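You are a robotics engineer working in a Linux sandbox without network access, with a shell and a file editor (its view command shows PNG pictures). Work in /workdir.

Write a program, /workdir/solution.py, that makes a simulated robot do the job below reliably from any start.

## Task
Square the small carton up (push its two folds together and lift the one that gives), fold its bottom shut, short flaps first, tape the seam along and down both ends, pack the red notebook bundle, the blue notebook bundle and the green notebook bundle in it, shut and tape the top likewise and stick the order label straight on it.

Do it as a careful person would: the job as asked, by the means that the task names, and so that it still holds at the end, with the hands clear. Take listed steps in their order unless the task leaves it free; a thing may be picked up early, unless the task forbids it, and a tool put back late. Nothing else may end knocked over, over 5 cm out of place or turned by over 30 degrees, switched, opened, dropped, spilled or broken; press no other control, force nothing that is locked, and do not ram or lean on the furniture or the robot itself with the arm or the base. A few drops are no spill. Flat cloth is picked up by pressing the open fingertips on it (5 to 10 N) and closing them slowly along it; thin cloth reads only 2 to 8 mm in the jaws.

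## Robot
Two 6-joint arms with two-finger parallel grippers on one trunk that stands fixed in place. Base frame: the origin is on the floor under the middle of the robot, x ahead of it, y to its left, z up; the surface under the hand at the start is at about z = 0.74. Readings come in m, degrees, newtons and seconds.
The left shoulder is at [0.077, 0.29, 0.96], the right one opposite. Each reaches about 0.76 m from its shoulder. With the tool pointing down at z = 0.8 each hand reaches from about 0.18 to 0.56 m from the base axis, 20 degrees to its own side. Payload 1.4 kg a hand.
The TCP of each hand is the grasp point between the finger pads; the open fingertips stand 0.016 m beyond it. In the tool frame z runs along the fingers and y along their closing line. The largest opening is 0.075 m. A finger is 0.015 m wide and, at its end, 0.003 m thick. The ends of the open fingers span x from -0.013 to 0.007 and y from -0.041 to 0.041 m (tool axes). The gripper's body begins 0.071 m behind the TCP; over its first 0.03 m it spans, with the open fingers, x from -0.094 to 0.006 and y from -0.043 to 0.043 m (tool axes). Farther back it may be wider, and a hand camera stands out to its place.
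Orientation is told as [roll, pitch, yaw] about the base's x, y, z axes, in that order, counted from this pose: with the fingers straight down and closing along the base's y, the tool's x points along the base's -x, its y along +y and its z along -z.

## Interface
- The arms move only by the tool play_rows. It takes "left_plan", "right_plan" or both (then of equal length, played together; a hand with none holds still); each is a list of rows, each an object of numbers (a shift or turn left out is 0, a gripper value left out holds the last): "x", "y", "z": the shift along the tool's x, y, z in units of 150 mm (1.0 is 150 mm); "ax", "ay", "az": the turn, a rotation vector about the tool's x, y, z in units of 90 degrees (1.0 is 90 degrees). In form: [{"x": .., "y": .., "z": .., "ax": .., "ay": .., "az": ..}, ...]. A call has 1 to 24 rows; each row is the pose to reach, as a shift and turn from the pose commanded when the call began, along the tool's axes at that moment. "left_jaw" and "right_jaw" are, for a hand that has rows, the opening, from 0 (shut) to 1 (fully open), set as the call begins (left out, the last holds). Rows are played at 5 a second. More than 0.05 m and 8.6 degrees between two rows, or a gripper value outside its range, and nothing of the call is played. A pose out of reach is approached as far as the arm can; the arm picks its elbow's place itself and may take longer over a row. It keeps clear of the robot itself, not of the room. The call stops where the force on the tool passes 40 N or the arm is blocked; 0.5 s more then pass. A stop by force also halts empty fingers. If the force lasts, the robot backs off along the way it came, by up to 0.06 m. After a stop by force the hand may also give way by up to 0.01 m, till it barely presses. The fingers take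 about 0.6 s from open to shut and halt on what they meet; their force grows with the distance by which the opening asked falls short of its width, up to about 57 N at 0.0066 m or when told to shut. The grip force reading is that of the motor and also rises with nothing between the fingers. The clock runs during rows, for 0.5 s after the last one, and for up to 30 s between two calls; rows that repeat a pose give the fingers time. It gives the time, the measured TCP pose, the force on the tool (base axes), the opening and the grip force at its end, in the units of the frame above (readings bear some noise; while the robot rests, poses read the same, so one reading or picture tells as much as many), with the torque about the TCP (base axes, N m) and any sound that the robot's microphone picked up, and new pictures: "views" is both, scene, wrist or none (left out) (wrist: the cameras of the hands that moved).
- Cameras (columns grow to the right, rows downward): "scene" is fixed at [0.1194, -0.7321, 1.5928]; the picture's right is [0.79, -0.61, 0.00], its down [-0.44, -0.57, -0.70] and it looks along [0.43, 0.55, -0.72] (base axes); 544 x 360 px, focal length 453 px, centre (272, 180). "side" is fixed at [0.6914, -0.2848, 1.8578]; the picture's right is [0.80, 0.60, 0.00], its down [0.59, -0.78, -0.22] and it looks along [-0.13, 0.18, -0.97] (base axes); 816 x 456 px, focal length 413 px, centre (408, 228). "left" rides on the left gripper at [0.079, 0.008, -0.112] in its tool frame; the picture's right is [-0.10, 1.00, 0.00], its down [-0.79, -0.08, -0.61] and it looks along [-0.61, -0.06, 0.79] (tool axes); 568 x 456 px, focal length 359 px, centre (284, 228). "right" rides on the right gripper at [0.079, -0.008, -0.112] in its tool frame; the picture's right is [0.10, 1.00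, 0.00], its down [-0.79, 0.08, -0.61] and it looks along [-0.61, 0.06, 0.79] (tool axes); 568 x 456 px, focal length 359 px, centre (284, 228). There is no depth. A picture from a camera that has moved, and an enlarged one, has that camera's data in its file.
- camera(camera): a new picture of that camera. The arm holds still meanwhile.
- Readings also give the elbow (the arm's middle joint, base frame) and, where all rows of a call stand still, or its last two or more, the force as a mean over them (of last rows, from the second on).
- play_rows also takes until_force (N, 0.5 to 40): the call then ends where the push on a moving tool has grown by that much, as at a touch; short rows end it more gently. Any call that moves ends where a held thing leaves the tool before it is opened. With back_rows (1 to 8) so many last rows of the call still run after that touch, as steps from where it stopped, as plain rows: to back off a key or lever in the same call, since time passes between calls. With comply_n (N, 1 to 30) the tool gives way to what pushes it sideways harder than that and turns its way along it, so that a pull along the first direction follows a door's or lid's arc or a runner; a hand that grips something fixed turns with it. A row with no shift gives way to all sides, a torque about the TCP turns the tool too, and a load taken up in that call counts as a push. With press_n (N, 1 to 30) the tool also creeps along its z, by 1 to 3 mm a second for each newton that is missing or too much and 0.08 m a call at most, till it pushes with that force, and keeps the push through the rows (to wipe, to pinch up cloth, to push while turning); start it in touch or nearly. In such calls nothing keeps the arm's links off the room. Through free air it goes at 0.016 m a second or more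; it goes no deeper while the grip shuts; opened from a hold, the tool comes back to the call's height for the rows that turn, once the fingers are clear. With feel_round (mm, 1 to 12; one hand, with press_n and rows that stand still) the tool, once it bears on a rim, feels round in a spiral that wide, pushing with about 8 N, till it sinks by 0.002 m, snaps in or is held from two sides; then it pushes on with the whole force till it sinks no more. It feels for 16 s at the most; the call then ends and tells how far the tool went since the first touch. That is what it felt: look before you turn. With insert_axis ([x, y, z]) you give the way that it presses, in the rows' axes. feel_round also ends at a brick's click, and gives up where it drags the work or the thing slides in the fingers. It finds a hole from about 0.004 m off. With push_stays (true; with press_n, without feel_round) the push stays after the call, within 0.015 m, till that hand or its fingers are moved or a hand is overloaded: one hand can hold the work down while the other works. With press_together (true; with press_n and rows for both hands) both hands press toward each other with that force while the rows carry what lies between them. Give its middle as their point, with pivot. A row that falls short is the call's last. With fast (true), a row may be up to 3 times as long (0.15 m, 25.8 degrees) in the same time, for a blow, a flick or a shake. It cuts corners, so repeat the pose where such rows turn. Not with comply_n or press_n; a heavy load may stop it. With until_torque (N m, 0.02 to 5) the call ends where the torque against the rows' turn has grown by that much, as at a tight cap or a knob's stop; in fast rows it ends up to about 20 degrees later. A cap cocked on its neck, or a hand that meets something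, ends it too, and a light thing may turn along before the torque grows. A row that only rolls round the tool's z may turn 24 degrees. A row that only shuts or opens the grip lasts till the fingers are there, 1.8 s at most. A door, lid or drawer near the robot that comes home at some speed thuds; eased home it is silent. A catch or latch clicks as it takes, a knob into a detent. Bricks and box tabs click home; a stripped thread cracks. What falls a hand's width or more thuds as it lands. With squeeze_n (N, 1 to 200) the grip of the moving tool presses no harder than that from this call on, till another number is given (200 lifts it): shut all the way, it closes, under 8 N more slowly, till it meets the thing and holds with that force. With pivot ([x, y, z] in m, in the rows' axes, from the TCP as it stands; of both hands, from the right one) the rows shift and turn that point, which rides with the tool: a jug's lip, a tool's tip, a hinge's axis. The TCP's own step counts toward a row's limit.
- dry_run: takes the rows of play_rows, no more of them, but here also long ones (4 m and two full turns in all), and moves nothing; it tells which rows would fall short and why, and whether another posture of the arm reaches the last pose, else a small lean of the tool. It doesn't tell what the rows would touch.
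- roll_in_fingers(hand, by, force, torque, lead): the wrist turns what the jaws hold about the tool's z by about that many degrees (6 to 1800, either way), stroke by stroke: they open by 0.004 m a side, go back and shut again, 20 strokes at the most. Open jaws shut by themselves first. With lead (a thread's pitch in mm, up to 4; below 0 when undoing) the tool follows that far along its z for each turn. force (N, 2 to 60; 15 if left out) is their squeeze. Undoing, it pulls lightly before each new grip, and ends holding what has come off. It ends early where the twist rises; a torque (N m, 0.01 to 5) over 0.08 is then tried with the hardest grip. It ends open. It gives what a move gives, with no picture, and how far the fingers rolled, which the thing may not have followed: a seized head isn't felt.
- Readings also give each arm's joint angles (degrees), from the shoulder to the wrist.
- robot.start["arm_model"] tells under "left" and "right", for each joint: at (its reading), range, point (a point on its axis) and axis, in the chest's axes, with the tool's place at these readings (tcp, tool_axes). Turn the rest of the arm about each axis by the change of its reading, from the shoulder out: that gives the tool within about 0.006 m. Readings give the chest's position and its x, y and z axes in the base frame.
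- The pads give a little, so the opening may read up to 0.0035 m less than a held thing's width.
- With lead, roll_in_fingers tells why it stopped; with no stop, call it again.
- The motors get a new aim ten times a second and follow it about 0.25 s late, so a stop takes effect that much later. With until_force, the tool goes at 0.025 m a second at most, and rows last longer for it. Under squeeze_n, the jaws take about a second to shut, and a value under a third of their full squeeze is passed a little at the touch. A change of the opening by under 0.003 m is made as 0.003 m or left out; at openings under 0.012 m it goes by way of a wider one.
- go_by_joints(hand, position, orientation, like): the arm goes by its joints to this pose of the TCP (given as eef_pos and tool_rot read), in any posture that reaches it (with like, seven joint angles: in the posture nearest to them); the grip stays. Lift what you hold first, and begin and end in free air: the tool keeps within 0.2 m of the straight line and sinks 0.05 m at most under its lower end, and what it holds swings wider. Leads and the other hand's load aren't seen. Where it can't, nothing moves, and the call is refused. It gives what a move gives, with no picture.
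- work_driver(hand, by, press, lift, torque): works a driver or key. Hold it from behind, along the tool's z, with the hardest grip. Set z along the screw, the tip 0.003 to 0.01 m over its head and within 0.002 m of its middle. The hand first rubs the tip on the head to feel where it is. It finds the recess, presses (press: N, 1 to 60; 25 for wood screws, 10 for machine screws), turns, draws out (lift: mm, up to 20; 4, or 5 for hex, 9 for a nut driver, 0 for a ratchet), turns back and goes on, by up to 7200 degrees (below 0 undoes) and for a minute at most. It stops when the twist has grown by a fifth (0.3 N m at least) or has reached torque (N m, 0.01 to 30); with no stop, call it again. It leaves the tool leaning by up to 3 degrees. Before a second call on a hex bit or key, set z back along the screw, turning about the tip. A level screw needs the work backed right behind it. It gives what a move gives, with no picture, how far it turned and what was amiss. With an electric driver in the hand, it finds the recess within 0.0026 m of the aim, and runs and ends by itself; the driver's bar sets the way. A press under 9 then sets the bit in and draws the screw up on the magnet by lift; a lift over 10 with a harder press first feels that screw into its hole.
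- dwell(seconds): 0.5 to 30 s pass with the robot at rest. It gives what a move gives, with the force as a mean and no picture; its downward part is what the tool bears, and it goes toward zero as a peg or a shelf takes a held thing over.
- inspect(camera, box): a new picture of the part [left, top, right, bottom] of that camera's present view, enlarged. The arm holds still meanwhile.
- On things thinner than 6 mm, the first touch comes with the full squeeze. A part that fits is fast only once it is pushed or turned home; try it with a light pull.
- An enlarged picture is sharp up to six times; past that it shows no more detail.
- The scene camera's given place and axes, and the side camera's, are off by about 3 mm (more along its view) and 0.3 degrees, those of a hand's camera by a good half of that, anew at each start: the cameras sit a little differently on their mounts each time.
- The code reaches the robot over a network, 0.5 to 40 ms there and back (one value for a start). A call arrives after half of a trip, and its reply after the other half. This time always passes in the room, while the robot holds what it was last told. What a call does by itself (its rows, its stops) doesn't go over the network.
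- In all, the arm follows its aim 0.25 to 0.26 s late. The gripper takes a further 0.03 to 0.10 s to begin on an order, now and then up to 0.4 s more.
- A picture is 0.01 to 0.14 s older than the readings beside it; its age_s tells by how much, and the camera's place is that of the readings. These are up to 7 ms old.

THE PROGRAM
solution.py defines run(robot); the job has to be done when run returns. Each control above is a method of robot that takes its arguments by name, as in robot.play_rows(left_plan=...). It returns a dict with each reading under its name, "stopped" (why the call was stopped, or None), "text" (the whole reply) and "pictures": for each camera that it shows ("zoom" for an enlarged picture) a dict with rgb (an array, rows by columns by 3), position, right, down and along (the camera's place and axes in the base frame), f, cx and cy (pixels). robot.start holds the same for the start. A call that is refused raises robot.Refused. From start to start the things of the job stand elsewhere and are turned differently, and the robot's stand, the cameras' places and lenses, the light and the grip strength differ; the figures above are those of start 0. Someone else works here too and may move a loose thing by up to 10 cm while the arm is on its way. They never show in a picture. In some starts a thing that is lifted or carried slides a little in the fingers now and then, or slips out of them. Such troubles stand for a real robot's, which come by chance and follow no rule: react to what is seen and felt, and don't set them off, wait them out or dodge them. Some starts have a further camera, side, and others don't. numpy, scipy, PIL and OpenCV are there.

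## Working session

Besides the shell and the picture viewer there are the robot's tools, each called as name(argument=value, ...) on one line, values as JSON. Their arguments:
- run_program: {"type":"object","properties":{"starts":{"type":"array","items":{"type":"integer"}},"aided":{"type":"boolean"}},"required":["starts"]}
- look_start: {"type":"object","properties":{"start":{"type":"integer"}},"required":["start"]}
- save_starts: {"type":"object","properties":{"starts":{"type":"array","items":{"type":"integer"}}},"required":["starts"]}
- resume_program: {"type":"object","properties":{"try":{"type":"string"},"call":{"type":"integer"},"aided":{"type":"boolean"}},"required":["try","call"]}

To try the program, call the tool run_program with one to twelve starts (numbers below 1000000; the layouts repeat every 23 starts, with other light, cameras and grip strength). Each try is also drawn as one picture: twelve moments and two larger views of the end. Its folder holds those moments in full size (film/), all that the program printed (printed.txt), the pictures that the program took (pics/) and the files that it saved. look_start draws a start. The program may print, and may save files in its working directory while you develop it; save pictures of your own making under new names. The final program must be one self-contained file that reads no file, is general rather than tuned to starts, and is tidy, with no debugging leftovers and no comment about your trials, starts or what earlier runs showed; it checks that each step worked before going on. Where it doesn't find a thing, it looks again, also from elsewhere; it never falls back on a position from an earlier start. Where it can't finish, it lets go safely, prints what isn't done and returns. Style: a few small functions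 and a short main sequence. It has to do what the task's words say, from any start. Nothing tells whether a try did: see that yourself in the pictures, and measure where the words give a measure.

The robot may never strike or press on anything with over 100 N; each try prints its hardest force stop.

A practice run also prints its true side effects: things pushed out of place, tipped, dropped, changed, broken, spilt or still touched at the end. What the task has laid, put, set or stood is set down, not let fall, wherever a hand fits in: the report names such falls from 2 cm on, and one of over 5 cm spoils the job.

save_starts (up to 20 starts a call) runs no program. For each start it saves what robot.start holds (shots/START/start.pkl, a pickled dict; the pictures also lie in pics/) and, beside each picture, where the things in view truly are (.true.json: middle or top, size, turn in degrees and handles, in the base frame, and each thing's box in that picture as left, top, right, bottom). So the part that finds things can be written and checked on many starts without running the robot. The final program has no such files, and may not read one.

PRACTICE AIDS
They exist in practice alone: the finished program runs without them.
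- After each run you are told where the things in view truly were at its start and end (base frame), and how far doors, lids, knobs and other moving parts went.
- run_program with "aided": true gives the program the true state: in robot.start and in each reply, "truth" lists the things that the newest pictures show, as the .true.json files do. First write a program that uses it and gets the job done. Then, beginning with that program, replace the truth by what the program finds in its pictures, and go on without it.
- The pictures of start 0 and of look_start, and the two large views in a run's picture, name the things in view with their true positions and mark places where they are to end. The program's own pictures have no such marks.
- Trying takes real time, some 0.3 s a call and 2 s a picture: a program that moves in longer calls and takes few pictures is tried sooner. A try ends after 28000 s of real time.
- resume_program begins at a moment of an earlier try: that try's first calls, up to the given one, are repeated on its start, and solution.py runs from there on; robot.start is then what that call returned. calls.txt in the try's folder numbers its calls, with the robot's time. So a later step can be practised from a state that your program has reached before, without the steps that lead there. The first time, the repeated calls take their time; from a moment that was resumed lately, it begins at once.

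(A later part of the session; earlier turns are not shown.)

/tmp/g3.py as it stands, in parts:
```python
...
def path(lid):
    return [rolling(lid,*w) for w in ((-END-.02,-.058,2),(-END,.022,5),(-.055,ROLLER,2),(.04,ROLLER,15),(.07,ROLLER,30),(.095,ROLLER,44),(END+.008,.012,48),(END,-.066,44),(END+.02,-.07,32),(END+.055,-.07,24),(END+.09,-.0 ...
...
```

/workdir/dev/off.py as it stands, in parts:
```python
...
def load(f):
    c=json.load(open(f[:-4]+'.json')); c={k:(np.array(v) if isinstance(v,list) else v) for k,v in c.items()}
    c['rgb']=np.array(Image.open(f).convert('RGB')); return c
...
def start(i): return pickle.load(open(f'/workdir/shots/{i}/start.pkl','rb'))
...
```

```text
truly, at the end (base frame, m): small carton middle [0.494, -0.225, 0.797], turned -79.0 degrees; notebook bundle middle [0.419, -0.293, 0.793], turned 98.0 degrees; small carton inside top [0.414, -0.24, 0.748], turned -79.0 degrees; notebook bundle middle [0.407, -0.24, 0.79], turned -82.0 degrees; notebook bundle middle [0.398, -0.188, 0.793], turned -82.0 degrees; order label middle [0.442, -0.234, 0.855], turned -171.0 degrees; small carton right top flap middle [0.426, -0.313, 0.849], turned to 89.9 degrees (shut 90.0, open 0.0); small carton back top flap middle [0.374, -0.252, 0.853], turned to 90.2 degrees (shut 90.0, open 0.0); small carton right wall middle [0.435, -0.353, 0.797], turned to 88.4 degrees (shut 90.0, open 0.0); small carton back wall middle [0.334, -0.26, 0.797], turned to 91.6 degrees (shut 90.0, open 0.0); small carton front top flap middle [0.454, -0.233, 0.853], turned to 90.2 degrees (shut 90.0, open 0.0); red tape gun middle [0.468, -0.565, 0.769], turned 10.0 degrees; small carton left top flap middle [0.402, -0.172, 0.849], turned to 89.9 degrees (shut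 90.0, open 0.0); small carton back bottom flap middle [0.374, -0.252, 0.742], turned to 90.0 degrees (shut 90.0, open 0.0); small carton front bottom flap middle [0.454, -0.233, 0.742], turned to 90.0 degrees (shut 90.0, open 0.0); small carton left wall middle [0.393, -0.133, 0.797], turned to 88.4 degrees (shut 90.0, open 0.0)
truly, parts that move: small carton left bottom flap turns from 90 (shut) to 0 (open) degrees: 0 at the start, 0 to 118.3 on the way, 89.7 at the end; small carton front bottom flap turns from 90 (shut) to 0 (open) degrees: 0 at the start, -1.5 to 90.3 on the way, 90 at the end; small carton left wall turns from 90 (shut) to 0 (open) degrees: 2 at the start, 2 to 135 on the way, 88.4 at the end; small carton back bottom flap turns from 90 (shut) to 0 (open) degrees: 0 at the start, -1.5 to 90.3 on the way, 90 at the end; small carton left top flap turns from 90 (shut) to 0 (open) degrees: 0 at the start, 0 to 95.5 on the way, 89.9 at the end; small carton back wall turns from 90 (shut) to 0 (open) degrees: 178 at the start, 45 to 178 on the way, 91.6 at the end; small carton front top flap turns from 90 (shut) to 0 (open) degrees: 0 at the start, -0.1 to 90.3 on the way, 90.2 at the end; small carton back top flap turns from 90 (shut) to 0 (open) degrees: 0 at the start, -4.7 to 90.3 on the way, 90.2 at the end
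The carton is packed, taped and labelled.

start 306: the program ran to its end; ended at 1053 s after 684 calls; force stops 0; side effects: none; picture: runs/100_start306/film.png
truly, at the start (base frame, m): small carton middle [0.489, -0.076, 0.742], turned -89.0 degrees; notebook bundle middle [0.475, 0.105, 0.786], turned -87.0 degrees; small carton inside top [0.439, -0.077, 0.823], turned -89.0 degrees; notebook bundle middle [0.399, 0.255, 0.786], turned -104.0 degrees; notebook bundle middle [0.488, 0.391, 0.786], turned 44.0 degrees; order label middle [0.672, 0.199, 0.815], turned -95.0 degrees; small carton left bottom flap middle [0.396, -0.047, 0.748], turned to 0.0 degrees (shut 90.0, open 0.0); small carton front bottom flap middle [0.392, -0.077, 0.742], turned to 0.0 degrees (shut 90.0, open 0.0); small carton back bottom flap middle [0.395, -0.237, 0.751], turned to 0.0 degrees (shut 90.0, open 0.0); small carton left wall middle [0.488, -0.046, 0.748], turned to 2.0 degrees (shut 90.0, open 0.0); small carton right bottom flap middle [0.4, -0.267, 0.745], turned to -0.0 degrees (shut 90.0, open 0.0); small carton back wall middle [0.491, -0.236, 0.751], turned to 178.0 degrees (shut 90.0, open 0.0); small carton right wall middle [0.492, -0.266, 0.745], turned to 2.0 degrees (shut 90.0, open 0.0); small carton left top flap middle [0.581, -0.044, 0.748], turned to 0.0 degrees (shut 90.0, open 0.0); small carton front top flap middle [0.585, -0.074, 0.742], turned to 0.0 degrees (shut 90.0, open 0.0); small carton back top flap middle [0.588, -0.234, 0.751], turned to 0.0 degrees (shut 90.0, open 0.0)
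truly, at the end (base frame, m): small carton middle [0.492, -0.228, 0.797], turned -77.0 degrees; notebook bundle middle [0.42, -0.298, 0.793], turned -78.0 degrees; small carton inside top [0.412, -0.246, 0.748], turned -77.0 degrees; notebook bundle middle [0.406, -0.243, 0.79], turned -77.0 degrees; notebook bundle middle [0.397, -0.192, 0.793], turned 102.0 degrees; order label middle [0.441, -0.24, 0.855], turned -168.0 degrees; small carton right top flap middle [0.428, -0.318, 0.849], turned to 89.8 degrees (shut 90.0, open 0.0); small carton back top flap middle [0.373, -0.26, 0.853], turned to 90.1 degrees (shut 90.0, open 0.0); small carton right wall middle [0.438, -0.357, 0.797], turned to 88.4 degrees (shut 90.0, open 0.0); small carton back wall middle [0.333, -0.269, 0.797], turned to 91.6 degrees (shut 90.0, open 0.0); small carton front top flap middle [0.452, -0.237, 0.853], turned to 90.1 degrees (shut 90.0, open 0.0); small carton left top flap middle [0.397, -0.179, 0.849], turned to 89.8 degrees (shut 90.0, open 0.0); small carton back bottom flap middle [0.373, -0.26, 0.742], turned to 90.0 degrees (shut 90.0, open 0.0); red tape gun middle [0.57, -0.427, 0.769], turned 7.0 degrees; small carton front bottom flap middle [0.452, -0.237, 0.742], turned to 90.0 degrees (shut 90.0, open 0.0); small carton left wall middle [0.387, -0.139, 0.797], turned to 88.4 degrees (shut 90.0, open 0.0)
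truly, parts that move: small carton left bottom flap turns from 90 (shut) to 0 (open) degrees: 0 at the start, 0 to 118.3 on the way, 89.7 at the end; small carton front bottom flap turns from 90 (shut) to 0 (open) degrees: 0 at the start, 0 to 90.3 on the way, 90 at the end; small carton back bottom flap turns from 90 (shut) to 0 (open) degrees: 0 at the start, 0 to 90.3 on the way, 90 at the end; small carton left wall turns from 90 (shut) to 0 (open) degrees: 2 at the start, 2 to 135 on the way, 88.4 at the end; small carton right bottom flap turns from 90 (shut) to 0 (open) degrees: -0 at the start, -0 to 116 on the way, 89.7 at the end; small carton back wall turns from 90 (shut) to 0 (open) degrees: 178 at the start, 45 to 178 on the way, 91.6 at the end; small carton right wall turns from 90 (shut) to 0 (open) degrees: 2 at the start, 2 to 135 on the way, 88.4 at the end; small carton left top flap turns from 90 (shut) to 0 (open) degrees: 0 at the start, 0 to 95.7 on the way, 89.8 at the end
The carton is packed, taped and labelled.

start 307: the program ran to its end; ended at 1045 s after 677 calls; force stops 0; side effects: none; picture: runs/100_start307/film.png
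truly, at the start (base frame, m): small carton middle [0.432, -0.101, 0.742], turned -98.0 degrees; notebook bundle middle [0.52, 0.083, 0.786], turned 98.0 degrees; small carton inside top [0.383, -0.094, 0.823], turned -98.0 degrees; notebook bundle middle [0.449, 0.367, 0.786], turned 124.0 degrees; notebook bundle middle [0.48, 0.21, 0.786], turned -33.0 degrees; order label middle [0.661, 0.195, 0.815], turned -80.0 degrees; small carton left bottom flap middle [0.344, -0.059, 0.748], turned to 0.0 degrees (shut 90.0, open 0.0); small carton front bottom flap middle [0.337, -0.088, 0.742], turned to 0.0 degrees (shut 90.0, open 0.0); small carton back bottom flap middle [0.315, -0.246, 0.751], turned to 0.0 degrees (shut 90.0, open 0.0); small carton left wall middle [0.436, -0.071, 0.748], turned to 2.0 degrees (shut 90.0, open 0.0); small carton back wall middle [0.41, -0.259, 0.751], turned to 178.0 degrees (shut 90.0, open 0.0); small carton left top flap middle [0.528, -0.084, 0.748], turned to 0.0 degrees (shut 90.0, open 0.0); small carton front top flap middle [0.527, -0.114, 0.742], turned to 0.0 degrees (shut 90.0, open 0.0); small carton back top flap middle [0.506, -0.273, 0.751], turned to 0.0 degrees (shut 90.0, open 0.0)
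truly, at the end (base frame, m): small carton middle [0.497, -0.223, 0.797], turned -79.0 degrees; notebook bundle middle [0.423, -0.287, 0.793], turned 100.0 degrees; small carton inside top [0.417, -0.239, 0.748], turned -79.0 degrees; notebook bundle middle [0.411, -0.239, 0.791], turned 100.0 degrees; notebook bundle middle [0.397, -0.182, 0.793], turned -80.0 degrees; order label middle [0.448, -0.234, 0.855], turned -168.0 degrees; small carton right top flap middle [0.431, -0.311, 0.849], turned to 89.9 degrees (shut 90.0, open 0.0); small carton back top flap middle [0.378, -0.251, 0.853], turned to 90.2 degrees (shut 90.0, open 0.0); small carton right wall middle [0.439, -0.351, 0.797], turned to 88.4 degrees (shut 90.0, open 0.0); small carton back wall middle [0.338, -0.259, 0.797], turned to 91.6 degrees (shut 90.0, open 0.0); small carton front top flap middle [0.457, -0.231, 0.853], turned to 90.2 degrees (shut 90.0, open 0.0); small carton left top flap middle [0.404, -0.171, 0.849], turned to 89.9 degrees (shut 90.0, open 0.0); small carton back bottom flap middle [0.378, -0.251, 0.742], turned to 90.0 degrees (shut 90.0, open 0.0); red tape gun middle [0.545, -0.514, 0.769], turned -7.0 degrees; small carton front bottom flap middle [0.457, -0.231, 0.742], turned to 90.0 degrees (shut 90.0, open 0.0); small carton left wall middle [0.395, -0.131, 0.797], turned to 88.4 degrees (shut 90.0, open 0.0)
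truly, parts that move: small carton left bottom flap turns from 90 (shut) to 0 (open) degrees: 0 at the start, -0.8 to 115.2 on the way, 89.7 at the end; small carton front bottom flap turns from 90 (shut) to 0 (open) degrees: 0 at the start, 0 to 90.3 on the way, 90 at the end; small carton back bottom flap turns from 90 (shut) to 0 (open) degrees: 0 at the start, 0 to 90.3 on the way, 90 at the end; small carton left wall turns from 90 (shut) to 0 (open) degrees: 2 at the start, 2 to 135 on the way, 88.4 at the end; small carton back wall turns from 90 (shut) to 0 (open) degrees: 178 at the start, 45 to 178 on the way, 91.6 at the end; small carton left top flap turns from 90 (shut) to 0 (open) degrees: 0 at the start, -1.5 to 95.8 on the way, 89.9 at the end; small carton front top flap turns from 90 (shut) to 0 (open) degrees: 0 at the start, -0.3 to 90.3 on the way, 90.2 at the end; small carton back top flap turns from 90 (shut) to 0 (open) degrees: 0 at the start, -4.1 to 90.3 on the way, 90.2 at the end
The carton is packed, taped and labelled.

start 308: the program ran to its end; ended at 1145 s after 756 calls; force stops 0; side effects: none; picture: runs/100_start308/film.png
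truly, at the start (base frame, m): small carton middle [0.466, -0.25, 0.742], turned -96.0 degrees; notebook bundle middle [0.414, -0.061, 0.786], turned 62.0 degrees; small carton inside top [0.416, -0.245, 0.823], turned -96.0 degrees; notebook bundle middle [0.405, 0.032, 0.786], turned -90.0 degrees; notebook bundle middle [0.529, 0.142, 0.786], turned 141.0 degrees; order label middle [0.619, -0.046, 0.815], turned -78.0 degrees; small carton front bottom flap middle [0.37, -0.241, 0.742], turned to 0.0 degrees (shut 90.0, open 0.0); small carton left bottom flap middle [0.377, -0.211, 0.748], turned to 0.0 degrees (shut 90.0, open 0.0); small carton back bottom flap middle [0.354, -0.4, 0.751], turned to 0.0 degrees (shut 90.0, open 0.0); small carton left wall middle [0.469, -0.22, 0.748], turned to 2.0 degrees (shut 90.0, open 0.0); small carton right bottom flap middle [0.355, -0.43, 0.745], turned to -0.0 degrees (shut 90.0, open 0.0); small carton back wall middle [0.45, -0.409, 0.751], turned to 178.0 degrees (shut 90.0, open 0.0); small carton right wall middle [0.447, -0.439, 0.745], turned to 2.0 degrees (shut 90.0, open 0.0); small carton left top flap middle [0.561, -0.229, 0.748], turned to 0.0 degrees (shut 90.0, open 0.0); small carton front top flap middle [0.562, -0.259, 0.742], turned to 0.0 degrees (shut 90.0, open 0.0); small carton back top flap middle [0.546, -0.418, 0.751], turned to 0.0 degrees (shut 90.0, open 0.0)
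truly, at the end (base frame, m): small carton middle [0.486, -0.328, 0.797], turned -72.0 degrees; notebook bundle middle [0.428, -0.407, 0.793], turned 107.0 degrees; small carton inside top [0.408, -0.353, 0.748], turned -72.0 degrees; notebook bundle middle [0.407, -0.358, 0.79], turned -70.0 degrees; notebook bundle middle [0.39, -0.305, 0.793], turned 106.0 degrees; order label middle [0.443, -0.344, 0.855], turned -163.0 degrees; small carton back top flap middle [0.37, -0.37, 0.853], turned to 90.1 degrees (shut 90.0, open 0.0); small carton right top flap middle [0.429, -0.423, 0.849], turned to 89.9 degrees (shut 90.0, open 0.0); small carton front top flap middle [0.447, -0.341, 0.853], turned to 90.1 degrees (shut 90.0, open 0.0); small carton back wall middle [0.331, -0.382, 0.797], turned to 91.5 degrees (shut 90.0, open 0.0); small carton left top flap middle [0.387, -0.287, 0.849], turned to 89.9 degrees (shut 90.0, open 0.0); small carton right wall middle [0.442, -0.462, 0.797], turned to 88.5 degrees (shut 90.0, open 0.0); small carton back bottom flap middle [0.37, -0.37, 0.742], turned to 90.0 degrees (shut 90.0, open 0.0); small carton left wall middle [0.374, -0.249, 0.797], turned to 88.5 degrees (shut 90.0, open 0.0); small carton front bottom flap middle [0.447, -0.341, 0.742], turned to 90.0 degrees (shut 90.0, open 0.0); small carton left bottom flap middle [0.387, -0.287, 0.745], turned to 89.7 degrees (shut 90.0, open 0.0)
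truly, parts that move: small carton front bottom flap turns from 90 (shut) to 0 (open) degrees: 0 at the start, 0 to 90.3 on the way, 90 at the end; small carton left bottom flap turns from 90 (shut) to 0 (open) degrees: 0 at the start, -0.8 to 115.3 on the way, 89.7 at the end; small carton back bottom flap turns from 90 (shut) to 0 (open) degrees: 0 at the start, -0.1 to 90.3 on the way, 90 at the end; small carton left wall turns from 90 (shut) to 0 (open) degrees: 2 at the start, 2 to 135 on the way, 88.5 at the end; small carton right bottom flap turns from 90 (shut) to 0 (open) degrees: -0 at the start, -0.1 to 113 on the way, 89.7 at the end; small carton back wall turns from 90 (shut) to 0 (open) degrees: 178 at the start, 45 to 178 on the way, 91.5 at the end; small carton right wall turns from 90 (shut) to 0 (open) degrees: 2 at the start, 2 to 135 on the way, 88.5 at the end; small carton left top flap turns from 90 (shut) to 0 (open) degrees: 0 at the start, -0.2 to 95.5 on the way, 89.9 at the end
The carton is packed, taped and labelled.

start 309: the program ran to its end; ended at 1048 s after 680 calls; force stops 0; side effects: none; picture: runs/100_start309/film.png
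truly, at the start (base frame, m): small carton middle [0.405, -0.08, 0.742], turned -93.0 degrees; notebook bundle middle [0.444, 0.116, 0.786], turned -144.0 degrees; small carton inside top [0.355, -0.078, 0.823], turned -93.0 degrees; notebook bundle middle [0.373, 0.278, 0.786], turned 148.0 degrees; notebook bundle middle [0.512, 0.34, 0.786], turned 164.0 degrees; order label middle [0.628, 0.189, 0.815], turned -105.0 degrees; small carton left bottom flap middle [0.314, -0.045, 0.748], turned to 0.0 degrees (shut 90.0, open 0.0); small carton front bottom flap middle [0.309, -0.075, 0.742], turned to 0.0 degrees (shut 90.0, open 0.0); small carton left wall middle [0.406, -0.05, 0.748], turned to 2.0 degrees (shut 90.0, open 0.0); small carton back bottom flap middle [0.301, -0.235, 0.751], turned to 0.0 degrees (shut 90.0, open 0.0); small carton right bottom flap middle [0.304, -0.265, 0.745], turned to -0.0 degrees (shut 90.0, open 0.0); small carton back wall middle [0.397, -0.24, 0.751], turned to 178.0 degrees (shut 90.0, open 0.0); small carton left top flap middle [0.499, -0.054, 0.748], turned to 0.0 degrees (shut 90.0, open 0.0); small carton front top flap middle [0.501, -0.084, 0.742], turned to 0.0 degrees (shut 90.0, open 0.0); small carton right wall middle [0.396, -0.27, 0.745], turned to 2.0 degrees (shut 90.0, open 0.0); small carton back top flap middle [0.494, -0.244, 0.751], turned to 0.0 degrees (shut 90.0, open 0.0)
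truly, at the end (base frame, m): small carton middle [0.493, -0.227, 0.797], turned -78.0 degrees; notebook bundle middle [0.419, -0.298, 0.793], turned -81.0 degrees; small carton inside top [0.413, -0.244, 0.748], turned -78.0 degrees; notebook bundle middle [0.408, -0.245, 0.79], turned 103.0 degrees; notebook bundle middle [0.399, -0.19, 0.793], turned 100.0 degrees; order label middle [0.446, -0.238, 0.855], turned -169.0 degrees; small carton right top flap middle [0.426, -0.316, 0.849], turned to 89.9 degrees (shut 90.0, open 0.0); small carton back top flap middle [0.373, -0.256, 0.853], turned to 90.2 degrees (shut 90.0, open 0.0); small carton right wall middle [0.435, -0.355, 0.797], turned to 88.4 degrees (shut 90.0, open 0.0); small carton back wall middle [0.333, -0.264, 0.797], turned to 91.6 degrees (shut 90.0, open 0.0); small carton front top flap middle [0.453, -0.235, 0.853], turned to 90.2 degrees (shut 90.0, open 0.0); small carton left top flap middle [0.4, -0.176, 0.849], turned to 89.9 degrees (shut 90.0, open 0.0); small carton back bottom flap middle [0.373, -0.256, 0.742], turned to 90.0 degrees (shut 90.0, open 0.0); red tape gun middle [0.55, -0.454, 0.769], turned 11.0 degrees; small carton front bottom flap middle [0.453, -0.235, 0.742], turned to 90.0 degrees (shut 90.0, open 0.0); small carton left wall middle [0.39, -0.136, 0.797], turned to 88.4 degrees (shut 90.0, open 0.0)
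truly, parts that move: small carton left bottom flap turns from 90 (shut) to 0 (open) degrees: 0 at the start, 0 to 118.5 on the way, 89.7 at the end; small carton front bottom flap turns from 90 (shut) to 0 (open) degrees: 0 at the start, 0 to 90.3 on the way, 90 at the end; small carton left wall turns from 90 (shut) to 0 (open) degrees: 2 at the start, 2 to 135 on the way, 88.4 at the end; small carton back bottom flap turns from 90 (shut) to 0 (open) degrees: 0 at the start, 0 to 90.3 on the way, 90 at the end; small carton right bottom flap turns from 90 (shut) to 0 (open) degrees: -0 at the start, -0 to 115.4 on the way, 89.7 at the end; small carton back wall turns from 90 (shut) to 0 (open) degrees: 178 at the start, 45 to 178 on the way, 91.6 at the end; small carton left top flap turns from 90 (shut) to 0 (open) degrees: 0 at the start, -1 to 95.5 on the way, 89.9 at the end; small carton front top flap turns from 90 (shut) to 0 (open) degrees: 0 at the start, 0 to 90.3 on the way, 90.2 at the end
The carton is packed, taped and labelled.

start 310: the program ran to its end; ended at 1016 s after 638 calls; force stops 0; side effects: none; picture: runs/100_start310/film.png
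truly, at the start (base frame, m): small carton middle [0.381, -0.064, 0.742], turned -76.0 degrees; notebook bundle middle [0.402, 0.173, 0.786], turned 180.0 degrees; small carton inside top [0.333, -0.076, 0.823], turned -76.0 degrees; notebook bundle middle [0.354, 0.381, 0.786], turned -167.0 degrees; notebook bundle middle [0.509, 0.358, 0.786], turned -87.0 degrees; order label middle [0.538, 0.211, 0.815], turned -115.0 degrees; small carton left bottom flap middle [0.284, -0.058, 0.748], turned to 0.0 degrees (shut 90.0, open 0.0); small carton front bottom flap middle [0.287, -0.088, 0.742], turned to 0.0 degrees (shut 90.0, open 0.0); small carton left wall middle [0.373, -0.035, 0.748], turned to 2.0 degrees (shut 90.0, open 0.0); small carton left top flap middle [0.463, -0.013, 0.748], turned to 0.0 degrees (shut 90.0, open 0.0); small carton front top flap middle [0.474, -0.041, 0.742], turned to 0.0 degrees (shut 90.0, open 0.0); small carton back bottom flap middle [0.326, -0.243, 0.751], turned to 0.0 degrees (shut 90.0, open 0.0); small carton back wall middle [0.42, -0.219, 0.751], turned to 178.0 degrees (shut 90.0, open 0.0); label feeder middle [0.562, 0.199, 0.777], turned -115.0 degrees; small carton back top flap middle [0.513, -0.196, 0.751], turned to 0.0 degrees (shut 90.0, open 0.0)
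truly, at the end (base frame, m): small carton middle [0.496, -0.224, 0.797], turned -79.0 degrees; notebook bundle middle [0.421, -0.294, 0.793], turned -81.0 degrees; small carton inside top [0.415, -0.239, 0.748], turned -79.0 degrees; notebook bundle middle [0.408, -0.238, 0.79], turned 99.0 degrees; notebook bundle middle [0.398, -0.187, 0.793], turned -81.0 degrees; order label middle [0.442, -0.239, 0.855], turned -171.0 degrees; small carton right top flap middle [0.428, -0.311, 0.849], turned to 89.8 degrees (shut 90.0, open 0.0); small carton back top flap middle [0.376, -0.251, 0.853], turned to 90.1 degrees (shut 90.0, open 0.0); small carton right wall middle [0.437, -0.351, 0.797], turned to 88.4 degrees (shut 90.0, open 0.0); small carton back wall middle [0.336, -0.259, 0.797], turned to 91.6 degrees (shut 90.0, open 0.0); small carton front top flap middle [0.456, -0.231, 0.853], turned to 89.9 degrees (shut 90.0, open 0.0); red tape gun middle [0.466, -0.487, 0.769], turned 12.0 degrees; small carton left top flap middle [0.403, -0.171, 0.849], turned to 89.8 degrees (shut 90.0, open 0.0); label feeder middle [0.562, 0.199, 0.777], turned -115.0 degrees; small carton back bottom flap middle [0.376, -0.251, 0.742], turned to 90.0 degrees (shut 90.0, open 0.0); small carton front bottom flap middle [0.456, -0.231, 0.742], turned to 90.0 degrees (shut 90.0, open 0.0)
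truly, parts that move: small carton left bottom flap turns from 90 (shut) to 0 (open) degrees: 0 at the start, 0 to 115.7 on the way, 89.7 at the end; small carton front bottom flap turns from 90 (shut) to 0 (open) degrees: 0 at the start, 0 to 90.3 on the way, 90 at the end; small carton left wall turns from 90 (shut) to 0 (open) degrees: 2 at the start, 2 to 135 on the way, 88.4 at the end; small carton left top flap turns from 90 (shut) to 0 (open) degrees: 0 at the start, 0 to 95.5 on the way, 89.8 at the end; small carton front top flap turns from 90 (shut) to 0 (open) degrees: 0 at the start, -0.7 to 90.3 on the way, 89.9 at the end; small carton back bottom flap turns from 90 (shut) to 0 (open) degrees: 0 at the start, 0 to 90.3 on the way, 90 at the end; small carton back wall turns from 90 (shut) to 0 (open) degrees: 178 at the start, 45 to 178 on the way, 91.6 at the end; small carton back top flap turns from 90 (shut) to 0 (open) degrees: 0 at the start, -5.4 to 90.3 on the way, 90.1 at the end
The carton is packed, taped and labelled.

start 311: the program ran to its end; ended at 1074 s after 696 calls; force stops 0; side effects: none; picture: runs/100_start311/film.png
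truly, at the start (base frame, m): small carton middle [0.536, -0.178, 0.742], turned -89.0 degrees; notebook bundle middle [0.382, 0.005, 0.786], turned -102.0 degrees; small carton inside top [0.487, -0.179, 0.823], turned -89.0 degrees; notebook bundle middle [0.506, 0.082, 0.786], turned -162.0 degrees; notebook bundle middle [0.45, 0.294, 0.786], turned -147.0 degrees; order label middle [0.637, 0.086, 0.815], turned -83.0 degrees; small carton left bottom flap middle [0.443, -0.15, 0.748], turned to 0.0 degrees (shut 90.0, open 0.0); small carton front bottom flap middle [0.44, -0.18, 0.742], turned to 0.0 degrees (shut 90.0, open 0.0); small carton back bottom flap middle [0.442, -0.34, 0.751], turned to 0.0 degrees (shut 90.0, open 0.0); small carton left wall middle [0.536, -0.148, 0.748], turned to 2.0 degrees (shut 90.0, open 0.0); small carton back wall middle [0.539, -0.338, 0.751], turned to 178.0 degrees (shut 90.0, open 0.0); small carton left top flap middle [0.628, -0.147, 0.748], turned to 0.0 degrees (shut 90.0, open 0.0); small carton front top flap middle [0.633, -0.177, 0.742], turned to 0.0 degrees (shut 90.0, open 0.0)
truly, at the end (base frame, m): small carton middle [0.492, -0.226, 0.797], turned -78.0 degrees; notebook bundle middle [0.427, -0.298, 0.793], turned -78.0 degrees; notebook bundle middle [0.403, -0.245, 0.79], turned -78.0 degrees; notebook bundle middle [0.396, -0.191, 0.793], turned -80.0 degrees; order label middle [0.44, -0.239, 0.855], turned -169.0 degrees; small carton right top flap middle [0.426, -0.315, 0.849], turned to 89.9 degrees (shut 90.0, open 0.0); small carton back top flap middle [0.373, -0.256, 0.853], turned to 90.2 degrees (shut 90.0, open 0.0); small carton right wall middle [0.435, -0.354, 0.797], turned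 to 88.3 degrees (shut 90.0, open 0.0); small carton back wall middle [0.333, -0.264, 0.797], turned to 91.7 degrees (shut 90.0, open 0.0); small carton front top flap middle [0.452, -0.234, 0.853], turned to 90.2 degrees (shut 90.0, open 0.0); small carton left top flap middle [0.399, -0.175, 0.849], turned to 89.9 degrees (shut 90.0, open 0.0); small carton back bottom flap middle [0.373, -0.256, 0.742], turned to 90.0 degrees (shut 90.0, open 0.0); red tape gun middle [0.544, -0.574, 0.769], turned 28.0 degrees; small carton front bottom flap middle [0.452, -0.234, 0.742], turned to 90.0 degrees (shut 90.0, open 0.0); small carton left wall middle [0.389, -0.136, 0.797], turned to 88.3 degrees (shut 90.0, open 0.0); small carton left bottom flap middle [0.399, -0.175, 0.745], turned to 89.7 degrees (shut 90.0, open 0.0)
truly, parts that move: small carton left bottom flap turns from 90 (shut) to 0 (open) degrees: 0 at the start, -0.2 to 120.3 on the way, 89.7 at the end; small carton front bottom flap turns from 90 (shut) to 0 (open) degrees: 0 at the start, 0 to 90.3 on the way, 90 at the end; small carton back bottom flap turns from 90 (shut) to 0 (open) degrees: 0 at the start, 0 to 90.3 on the way, 90 at the end; small carton left wall turns from 90 (shut) to 0 (open) degrees: 2 at the start, 2 to 135 on the way, 88.3 at the end; small carton back wall turns from 90 (shut) to 0 (open) degrees: 178 at the start, 45 to 178 on the way, 91.7 at the end; small carton left top flap turns from 90 (shut) to 0 (open) degrees: 0 at the start, -0.2 to 95.5 on the way, 89.9 at the end; small carton front top flap turns from 90 (shut) to 0 (open) degrees: 0 at the start, -0.6 to 90.3 on the way, 90.2 at the end; small carton back top flap turns from 90 (shut) to 0 (open) degrees: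 0 at the start, -4.8 to 90.3 on the way, 90.2 at the end
The carton is packed, taped and labelled.
```

View /workdir/runs/100_start300/film.png

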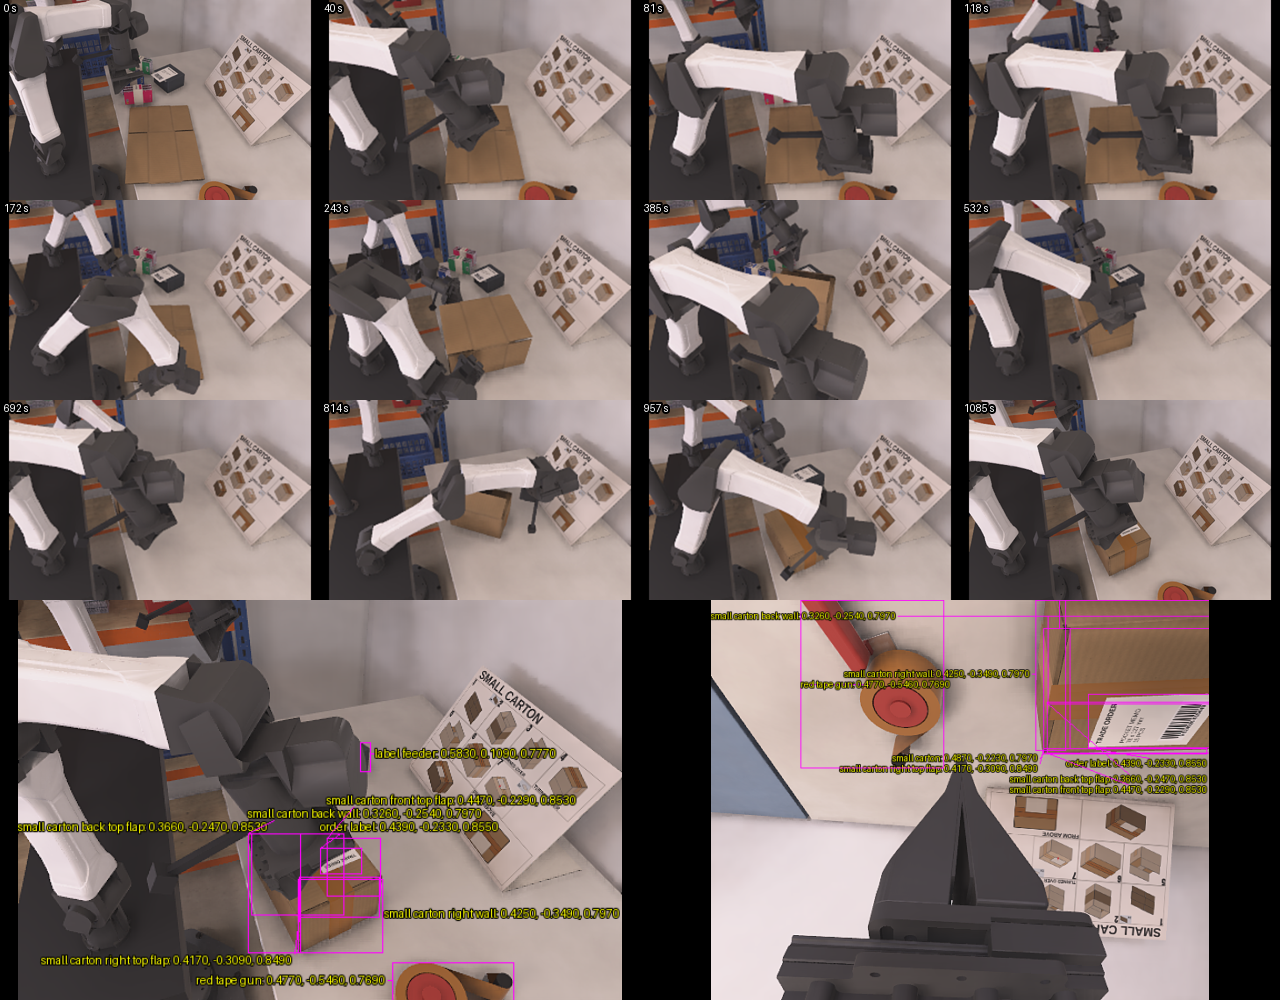

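```bash
cd /workdir; ls runs/100_start300 runs/100_start300/film; ls runs/100_start300/pics | grep png | tr '\n' ' '; cat dev/m.py; cat src/8_tape.py
```

```text
runs/100_start300:
calls.txt
film
film.png
pics
printed.txt
solution.py

runs/100_start300/film:
00_0s.png
01_40s.png
02_81s.png
03_118s.png
04_172s.png
05_243s.png
06_385s.png
07_532s.png
08_692s.png
09_814s.png
10_957s.png
11_1085s.png
000_left.png 000_right.png 000_scene.png 000_side.png 005_right.png 008_right.png 010_right.png 012_right.png 015_right.png 017_right.png 020_right.png 022_right.png 024_right.png 027_right.png 029_zoom.png 030_zoom.png 033_left.png 035_left.png 038_left.png 040_left.png 043_left.png 045_left.png 048_left.png 050_left.png 052_left.png 055_left.png 058_left.png 060_left.png 062_left.png 065_left.png 069_right.png 071_left.png 078_left.png 092_left.png 096_left.png 112_right.png 119_right.png 136_right.png 138_left.png 140_right.png 141_zoom.png 142_zoom.png 154_left.png 157_right.png 158_zoom.png 159_zoom.png 161_right.png 163_left.png 165_right.png 166_zoom.png 167_zoom.png 189_left.png 191_right.png 192_zoom.png 193_zoom.png 211_left.png 213_right.png 214_zoom.png 215_zoom.png 236_left.png 238_right.png 239_zoom.png 240_zoom.png 269_left.png 271_right.png 272_zoom.png 273_zoom.png 284_left.png 286_right.png 287_zoom.png 288_zoom.png 290_right.png 297_left.png 303_right.png 311_left.png 360_right.png 362_left.png 364_right.png 365_zoom.png 366_zoom.png 381_left.png 383_right.png 384_zoom.png 385_zoom.png 394_left.png 396_right.png 397_zoom.png 398_zoom.png 400_left.png 402_right.png 417_left.png 419_right.png 420_zoom.png 421_zoom.png 438_left.png 440_right.png 441_zoom.png 442_zoom.png 460_left.png 462_right.png 463_zoom.png 464_zoom.png 467_left.png 472_left.png 495_left.png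 497_left.png 501_left.png 524_left.png 526_left.png 532_left.png 550_left.png 553_left.png 555_right.png 556_zoom.png 557_zoom.png 587_left.png 589_right.png 590_zoom.png 591_zoom.png 600_left.png 602_right.png 603_zoom.png 604_zoom.png 606_right.png 612_left.png 618_right.png 627_left.png 675_right.png 677_left.png 679_right.png 680_zoom.png 681_zoom.png 696_left.png 698_right.png 699_zoom.png 700_zoom.png 702_left.png 704_right.png 707_left.png 709_left.png 721_left.png 742_left.png 744_right.png 745_zoom.png 746_zoom.png 749_right.png 756_right.png 771_right.png """montage: m.py out.png dir pattern from to [width]"""
import sys,glob,re,os
from PIL import Image,ImageDraw
out,d,pat,a,b=sys.argv[1:6]; w=int(sys.argv[6]) if len(sys.argv)>6 else 300
T={int(l.split()[0]):l.split()[1] for l in open('/workdir/runs/%s/calls.txt'%d) if l[0].isdigit()}
F=sorted((int(os.path.basename(f).split('_')[0]),f) for f in glob.glob('/workdir/runs/%s/pics/*.png'%d) if re.search(pat,os.path.basename(f)))
F=[(k,f) for k,f in F if int(a)<=k<=int(b)]
n=1500//w; h=int(w*.8); M=Image.new('RGB',(min(n,len(F))*w,h*((len(F)+n-1)//n)))
for i,(k,f) in enumerate(F):
    im=Image.open(f).convert('RGB'); im.thumbnail((w,h)); ImageDraw.Draw(im).text((3,3),os.path.basename(f)[:-4]+' '+T.get(k,''),fill=(255,255,0)); M.paste(im,(i%n*w,i//n*h))
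M.save(out); print(len(F))


# ---------------------------------------------------------------- taping

END = HALF_LENGTH + ROLLER
TAPE_HALF_WIDTH = 0.024
TAPING_GRIP = gun_grip(0.19, 20, 180)


def taping_place(job):
    """Where the right hand can roll the gun along the whole seam, clear of the label feeder."""
    place = work_place(job, 0.47, -0.125, 52)
    return place.shifted(1.3 * min(0, place.local(job.label.at(FEEDER))[:, 0].min() - 0.1) * Y)


def rolling(lid, along, height, lean, ahead=0.0, down=0.0):
    """The aim that has the gun's roller in line with the seam and its handle leaning ahead."""
    gun = axes(-X, -cos(lean) * Z - sin(lean) * Y)
    return lid @ Pose(np.array([0, along, height]), gun @ TAPING_GRIP.R, ahead * Y - down * Z)


def astride_seam(lid, down, height=0.006):
    """The aim at which the left hand has one finger on each long flap."""
    return lid @ Pose(np.array([0, 0.03, height]), from_end(1, 32), -down * Z)


def beside_seam(lid, down, height=0.004):
    return lid @ Pose(np.array([0.06, 0.05, height]), pointing(-55, -35, -82), -down * Z)


def bring_gun(job, lid):
    """Takes the gun to the far end of the seam. The left hand's camera shows how far it has turned in the fingers."""
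    hands, arm = job.hands, job.hands.right
    take_gun(job, job.gun @ TAPING_GRIP)
    arm.carry(arm.weight, arm.weight_at, Pose(FINGERTIP + TAPING_GRIP.local(GUN_ROLLER)))
    hands.go(right=gun_way(job, lid) + [rolling(lid, -END - 0.02, 0.012, 2)])
    view = job.eyes.take("left")
    view.clear[:] = True
    places = np.arange(-0.04, 0.04, 0.001)
    edges = band_edges(view, arm.now.p + 0.008 * Z + np.outer(places, lid.R[:, 0]), lid.R[:, 0], np.arange(0.002, 0.012, 0.002))
    gunrep('pic %.0f %.2f' % (1e3 * places[np.argmax(edges)], edges.max()), lid)
    if edges.max() > 0.2:
        droop = places[np.argmax(edges)] / (lid.R[:, 0] @ arm.now.R @ np.cross(Y, arm.tip.p))
        arm.carry(arm.weight, arm.weight_at, Pose(ZERO, rot(Y, np.degrees(droop))) @ arm.tip)
    hands.go(right=rolling(lid, -END - 0.02, -0.06, 2))
    hands.settle("right")


def band_edges(view, middles, across, margins):
    """By how much a band as wide as the tape, at each of these middles, is more strongly coloured than what is beside it."""
    inner, outer = (view.sample(abs(view.tint), middles[:, None] + np.outer(np.outer((-1, 1), TAPE_HALF_WIDTH + side * margins), across))
                    for side in (-1, 1))
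    return np.nan_to_num(inner - outer).mean(1)


def gun_way(job, lid):
    """Aims for the roller that keep the gun low over the table, from its stand till it is upright by the carton."""
    def turned(yaw, pitch):
        middle = work_place(job, 0.43, lid.p[1] - 0.38, yaw, inset=0.07)
        return middle @ Pose((0.065 + 0.12 * sin(pitch)) * Z, rot(Y, pitch)) @ Pose(-GUN_MIDDLE)

    guns = job.gun.shifted(0.035 * Z), turned(70, 0), turned(110, 22), turned(170, 58), turned(lid.yaw + 165, 90)
    beside = rolling(lid @ Pose(-0.1 * X), -END - 0.035, TABLE + 0.06 - lid.p[2], 8)
    return [gun @ Pose(GUN_ROLLER, TAPING_GRIP.R) for gun in guns] + [beside]


def lay_gun_down(job, lid):
    hands = job.hands
    hands.go(right=[rolling(lid, END + 0.05, 0.04, 15), rolling(lid, 0.05, 0.05, 10), rolling(lid @ Pose(-0.1 * X), -END - 0.035, 0.04, 8)]
             + gun_way(job, lid)[::-1])
    hands.right.carry(hands.right.weight, hands.right.weight_at)
    set_down(job, "right", job.gun @ TAPING_GRIP)


def hold_flaps_down(job):
    """Presses the long flaps down with the left hand. Tells where the lid is, and whether it is shut."""
    lid = job.lid.shifted(0.002 * Z)
    job.hands.swing("left", astride_seam(lid, 0, 0.085), left_jaw=0.066)
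    job.hands.settle("left")
    job.hands.go(left=[astride_seam(lid, 0, 0.045), astride_seam(lid, 5, 0.015), astride_seam(lid, 17)], step=0.01)
    seam, sureness = fit_seam(job.eyes.take("left"), lid)
    log('seam %.2f' % sureness, 1e3 * lid.local(seam.p)[0], seam.yaw - lid.yaw, true_lid(lid))
    return (seam, True) if sureness > 0.4 else (lid, job.stance.upper == SHUT)


def fit_seam(view, lid):
    """The lid, by the dark gap between its flaps; and how sure that is."""
    def seam(aside, turn):
        return lid @ Pose(aside * X, rot(Z, turn))

    def score(guesses):
        places = np.array([(*place.p[:2], place.yaw) for place in starmap(seam, guesses)])
        return contrast(view, view.light, gap, places, lid.p[2] - TABLE)

    gap = np.array([[(beside, y, 0), (0, y, 0)] for y in np.arange(-0.06, 0.1, 0.01) for beside in (-0.005, 0.005)])
    values, sureness = climb(score, block(np.arange(-0.025, 0.025, 0.001), np.arange(-8, 8, 0.5)), (0.0005, 0.25))
    return Sighting(seam(*values), sureness)


def roll_on_end(job, lid, side, heights, lean, against):
    """Rolls tape along an end wall against the left hand, and follows the wall where it gives way. Tells where the lid then is.

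    against: how far off the seam to aim at first, as the arm yields sideways and upward to its own push.
    """
    hands, holding = job.hands, job.hands.left.aim
    for height in heights:
        hands.go(holding.pushing(holding.push + 2.5 * side * lid.R[:, 1]),
                 rolling(lid @ Pose(against), side * END, height, lean, -5.5 * side), step=0.008)
        gunrep('wall', lid)
        across, along, up = lid.local(hands.right.now.p)
        if up > 0:
            break
        against = against - 0.4 * across * X - 0.8 * (up - height) * Z
        lid = lid @ Pose(side * np.clip(side * along - END, -0.012, 0) * Y)
    hands.go(holding, rolling(lid, side * END, heights[-1], lean), step=0.008)
    return lid


def haul(hands, aim):
    """Takes the roller through the air, against the pull of the tape."""
    hands.go(right=aim, step=0.008)
    hands.go(right=aim.shifted(aim.p - hands.right.now.p), step=0.008)


def tape_first_end(job, lid):
    """Rolls tape up the far end and onto the seam. Tells where the lid then is."""
    hands = job.hands
    lid = roll_on_end(job, lid, -1, (-0.058, -0.038, -0.019), 2, -0.009 * X - 0.004 * Z)
    for along in (-0.102, -0.094, -0.086):
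        hands.go(right=rolling(lid, -END, -0.008, 2))
        haul(hands, rolling(lid, -END, 0.017, 5))
        haul(hands, rolling(lid, along, 0.015, 8))
        gunrep('over', lid)
        hands.go(right=[rolling(lid, along, 0.008, 8), rolling(lid @ Pose(0.002 * X), along, 0.01, 8, 0.7, 7)], step=0.008)
        gunrep('land', lid)
        if lid.local(hands.right.now.p)[2] > -0.003:
            hands.go(right=rolling(lid @ Pose(-0.003 * X), -0.06, ROLLER, 2, 1.5, 7), step=0.008)
            gunrep('top', lid)
            return lid
    raise Failed("the tape gun does not get over the carton's edge")


def roll_along_seam(hands, lid):
    """Rolls tape along the seam, and steers against what the roller strays. Tells at what height it felt the lid."""
    against, heights = -0.002 * lid.R[:, 0], []
    for along, lean in ((-0.02, 7), (0.02, 13), (0.05, 22), (0.074, 32), (0.094, 39)):
        aim = rolling(lid, along, ROLLER, lean, 0.6, 7.2)
        hands.go(right=aim.shifted(against), step=0.01)
        gunrep('mid', lid)
        stray = hands.right.now.p - aim.p
        against = against - 0.5 * stray * (X + Y)
        heights.append(stray[2])
    return lid.shifted(np.median(heights) * Z)


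def tape_seam_and_second_end(job, lid):
    """Steadies the carton beside the seam, rolls on along it and down the near end, and cuts the tape."""
    hands = job.hands
    hands.go(left=[astride_seam(lid, 0), astride_seam(lid, 0, 0.03)])
    hands.go(left=beside_seam(lid, 0, 0.03), left_jaw=0)
    hands.go(left=[beside_seam(lid, 0), beside_seam(lid, 16)], step=0.01)
    lid = roll_along_seam(hands, lid)
    hands.go(right=[rolling(lid, 0.105, ROLLER, 42), rolling(lid, END + 0.008, 0.012, 46)], step=0.006)
    haul(hands, rolling(lid, END + 0.003, -0.02, 46))
    gunrep('edge', lid)
    lid = roll_on_end(job, lid, 1, (-0.02, -0.033, -0.046, -0.058), 46, -0.011 * X - 0.008 * Z)
    aside = lid @ Pose(0.03 * X)
    hands.go(right=[rolling(lid, END + 0.02, -0.068, 32), rolling(aside, END + 0.09, -0.068, 15)], step=0.01)
    gunrep('cut', lid)
    hands.go(left=[beside_seam(lid, 0), beside_seam(lid, 0, 0.03), beside_seam(lid @ Pose(0.045 * X), 0, 0.04)])
    return lid


def tape_seen(job):
    """Whether a band of stronger colour shows all along the seam and down both ends."""
    def band(view, middle, normal):
        card, left, right, more_card = view.sample(abs(view.tint), job.lid.at(middle + np.outer((-0.055, -0.008, 0.008, 0.055), X)))
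        facing = unit(job.lid.local(view.pose.p) - middle) @ normal > 0.25
        return np.nan_to_num(min(left, right) - (card + more_card) / 2) * facing

    views = job.views + [view_from_side(job, name, job.lid.at(side * HALF_LENGTH * Y - 0.04 * Z), 0.27) for name, side in SIDE.items()]
    spots = [(along * Y, Z) for along in np.linspace(-0.1, 0.1, 11)]
    spots += [(HALF_LENGTH * end - depth * Z, end) for end in (-Y, Y) for depth in (0.012, 0.026, 0.04)]
    log('tape', (100 * np.array([max(band(view, *spot) for view in views) for spot in spots])).astype(int), job.hands.heard)
    return all(any(band(view, *spot) > 0.07 for view in views) for spot in spots)


def tape(job, afterward):
    """Tapes the upper seam, and turns the carton to where it is needed afterward."""
    for _ in range(4):
        move_carton(job, taping_place(job))
        mark('turned%d' % job.stance.lower)
        move_gun(job, gun_stand(job))
        lid, shut = hold_flaps_down(job)
        with minding_gun(job):
            if shut:
                bring_gun(job, lid)
                lid = tape_seam_and_second_end(job, tape_first_end(job, lid))
                lay_gun_down(job, lid)
        job.hands.go(left=[job.hands.left.aim.pushing(ZERO).shifted(up * Z) for up in (0, 0.04)] + [astride_seam(lid, 0, 0.095)])
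        with suppress(Failed):
            move_gun(job, gun_stand(job))
        expect_carton(job, job.carton, job.stance._replace(upper=SHUT), job.stance._replace(upper=SPRUNG))
        if job.stance.upper == SHUT:
            move_carton(job, afterward)
            if tape_seen(job):
                return
    raise Failed("the tape does not hold")


def tape_bottom(job):
    tape(job, work_place(job, 0.37, -0.16))


def tape_top(job):
    tape(job, labelling_place(job))
```

```bash
cd /workdir && cat > dev/ends.py <<'E'
"""ends.py RUN out.png [first last]: both ends of both seams and the label, for each start"""
import sys,glob,os,re,json
from PIL import Image,ImageDraw
D=sorted(glob.glob('/workdir/runs/%s_*'%sys.argv[1]))
if len(sys.argv)>3: D=D[int(sys.argv[3]):int(sys.argv[4])]
w,h=290,215
M=Image.new('RGB',(5*w,h*len(D)))
for r,d in enumerate(D):
    F=sorted((int(os.path.basename(f).split('_')[0]),f) for f in glob.glob(d+'/pics/*.png')); F=[f for k,f in F if k]
    s=''.join(os.path.basename(f).split('_')[1][0] for f in F)
    J=[json.load(open(f[:-4]+'.json')) if os.path.exists(f[:-4]+'.json') else None for f in F]
    hits=[m.end()-2 for m in re.finditer(r'zlr(?!z)',s)]
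    hits=[i for i in hits if i>len(F)*.4]
    last=[m.start() for m in re.finditer(r'lrz',s)][-1]
    pick=[hits[0],hits[0]+1,hits[-1],hits[-1]+1,last+1] if hits else [last,last+1]
    for c,i in enumerate(pick):
        im=Image.open(F[i]).convert('RGB').crop((114,60,454,312) if c<4 else (114,80,454,332)).resize((w,h),Image.LANCZOS)
        ImageDraw.Draw(im).text((3,3),d.split('start')[1]+' '+os.path.basename(F[i])[:-4],fill=(255,255,0)); M.paste(im,(c*w,r*h))
M.save(sys.argv[2])
E
python3 dev/ends.py 100 /tmp/a.png 0 6; python3 dev/ends.py 100 /tmp/b.png 6 12
```

```text
(no output)
```

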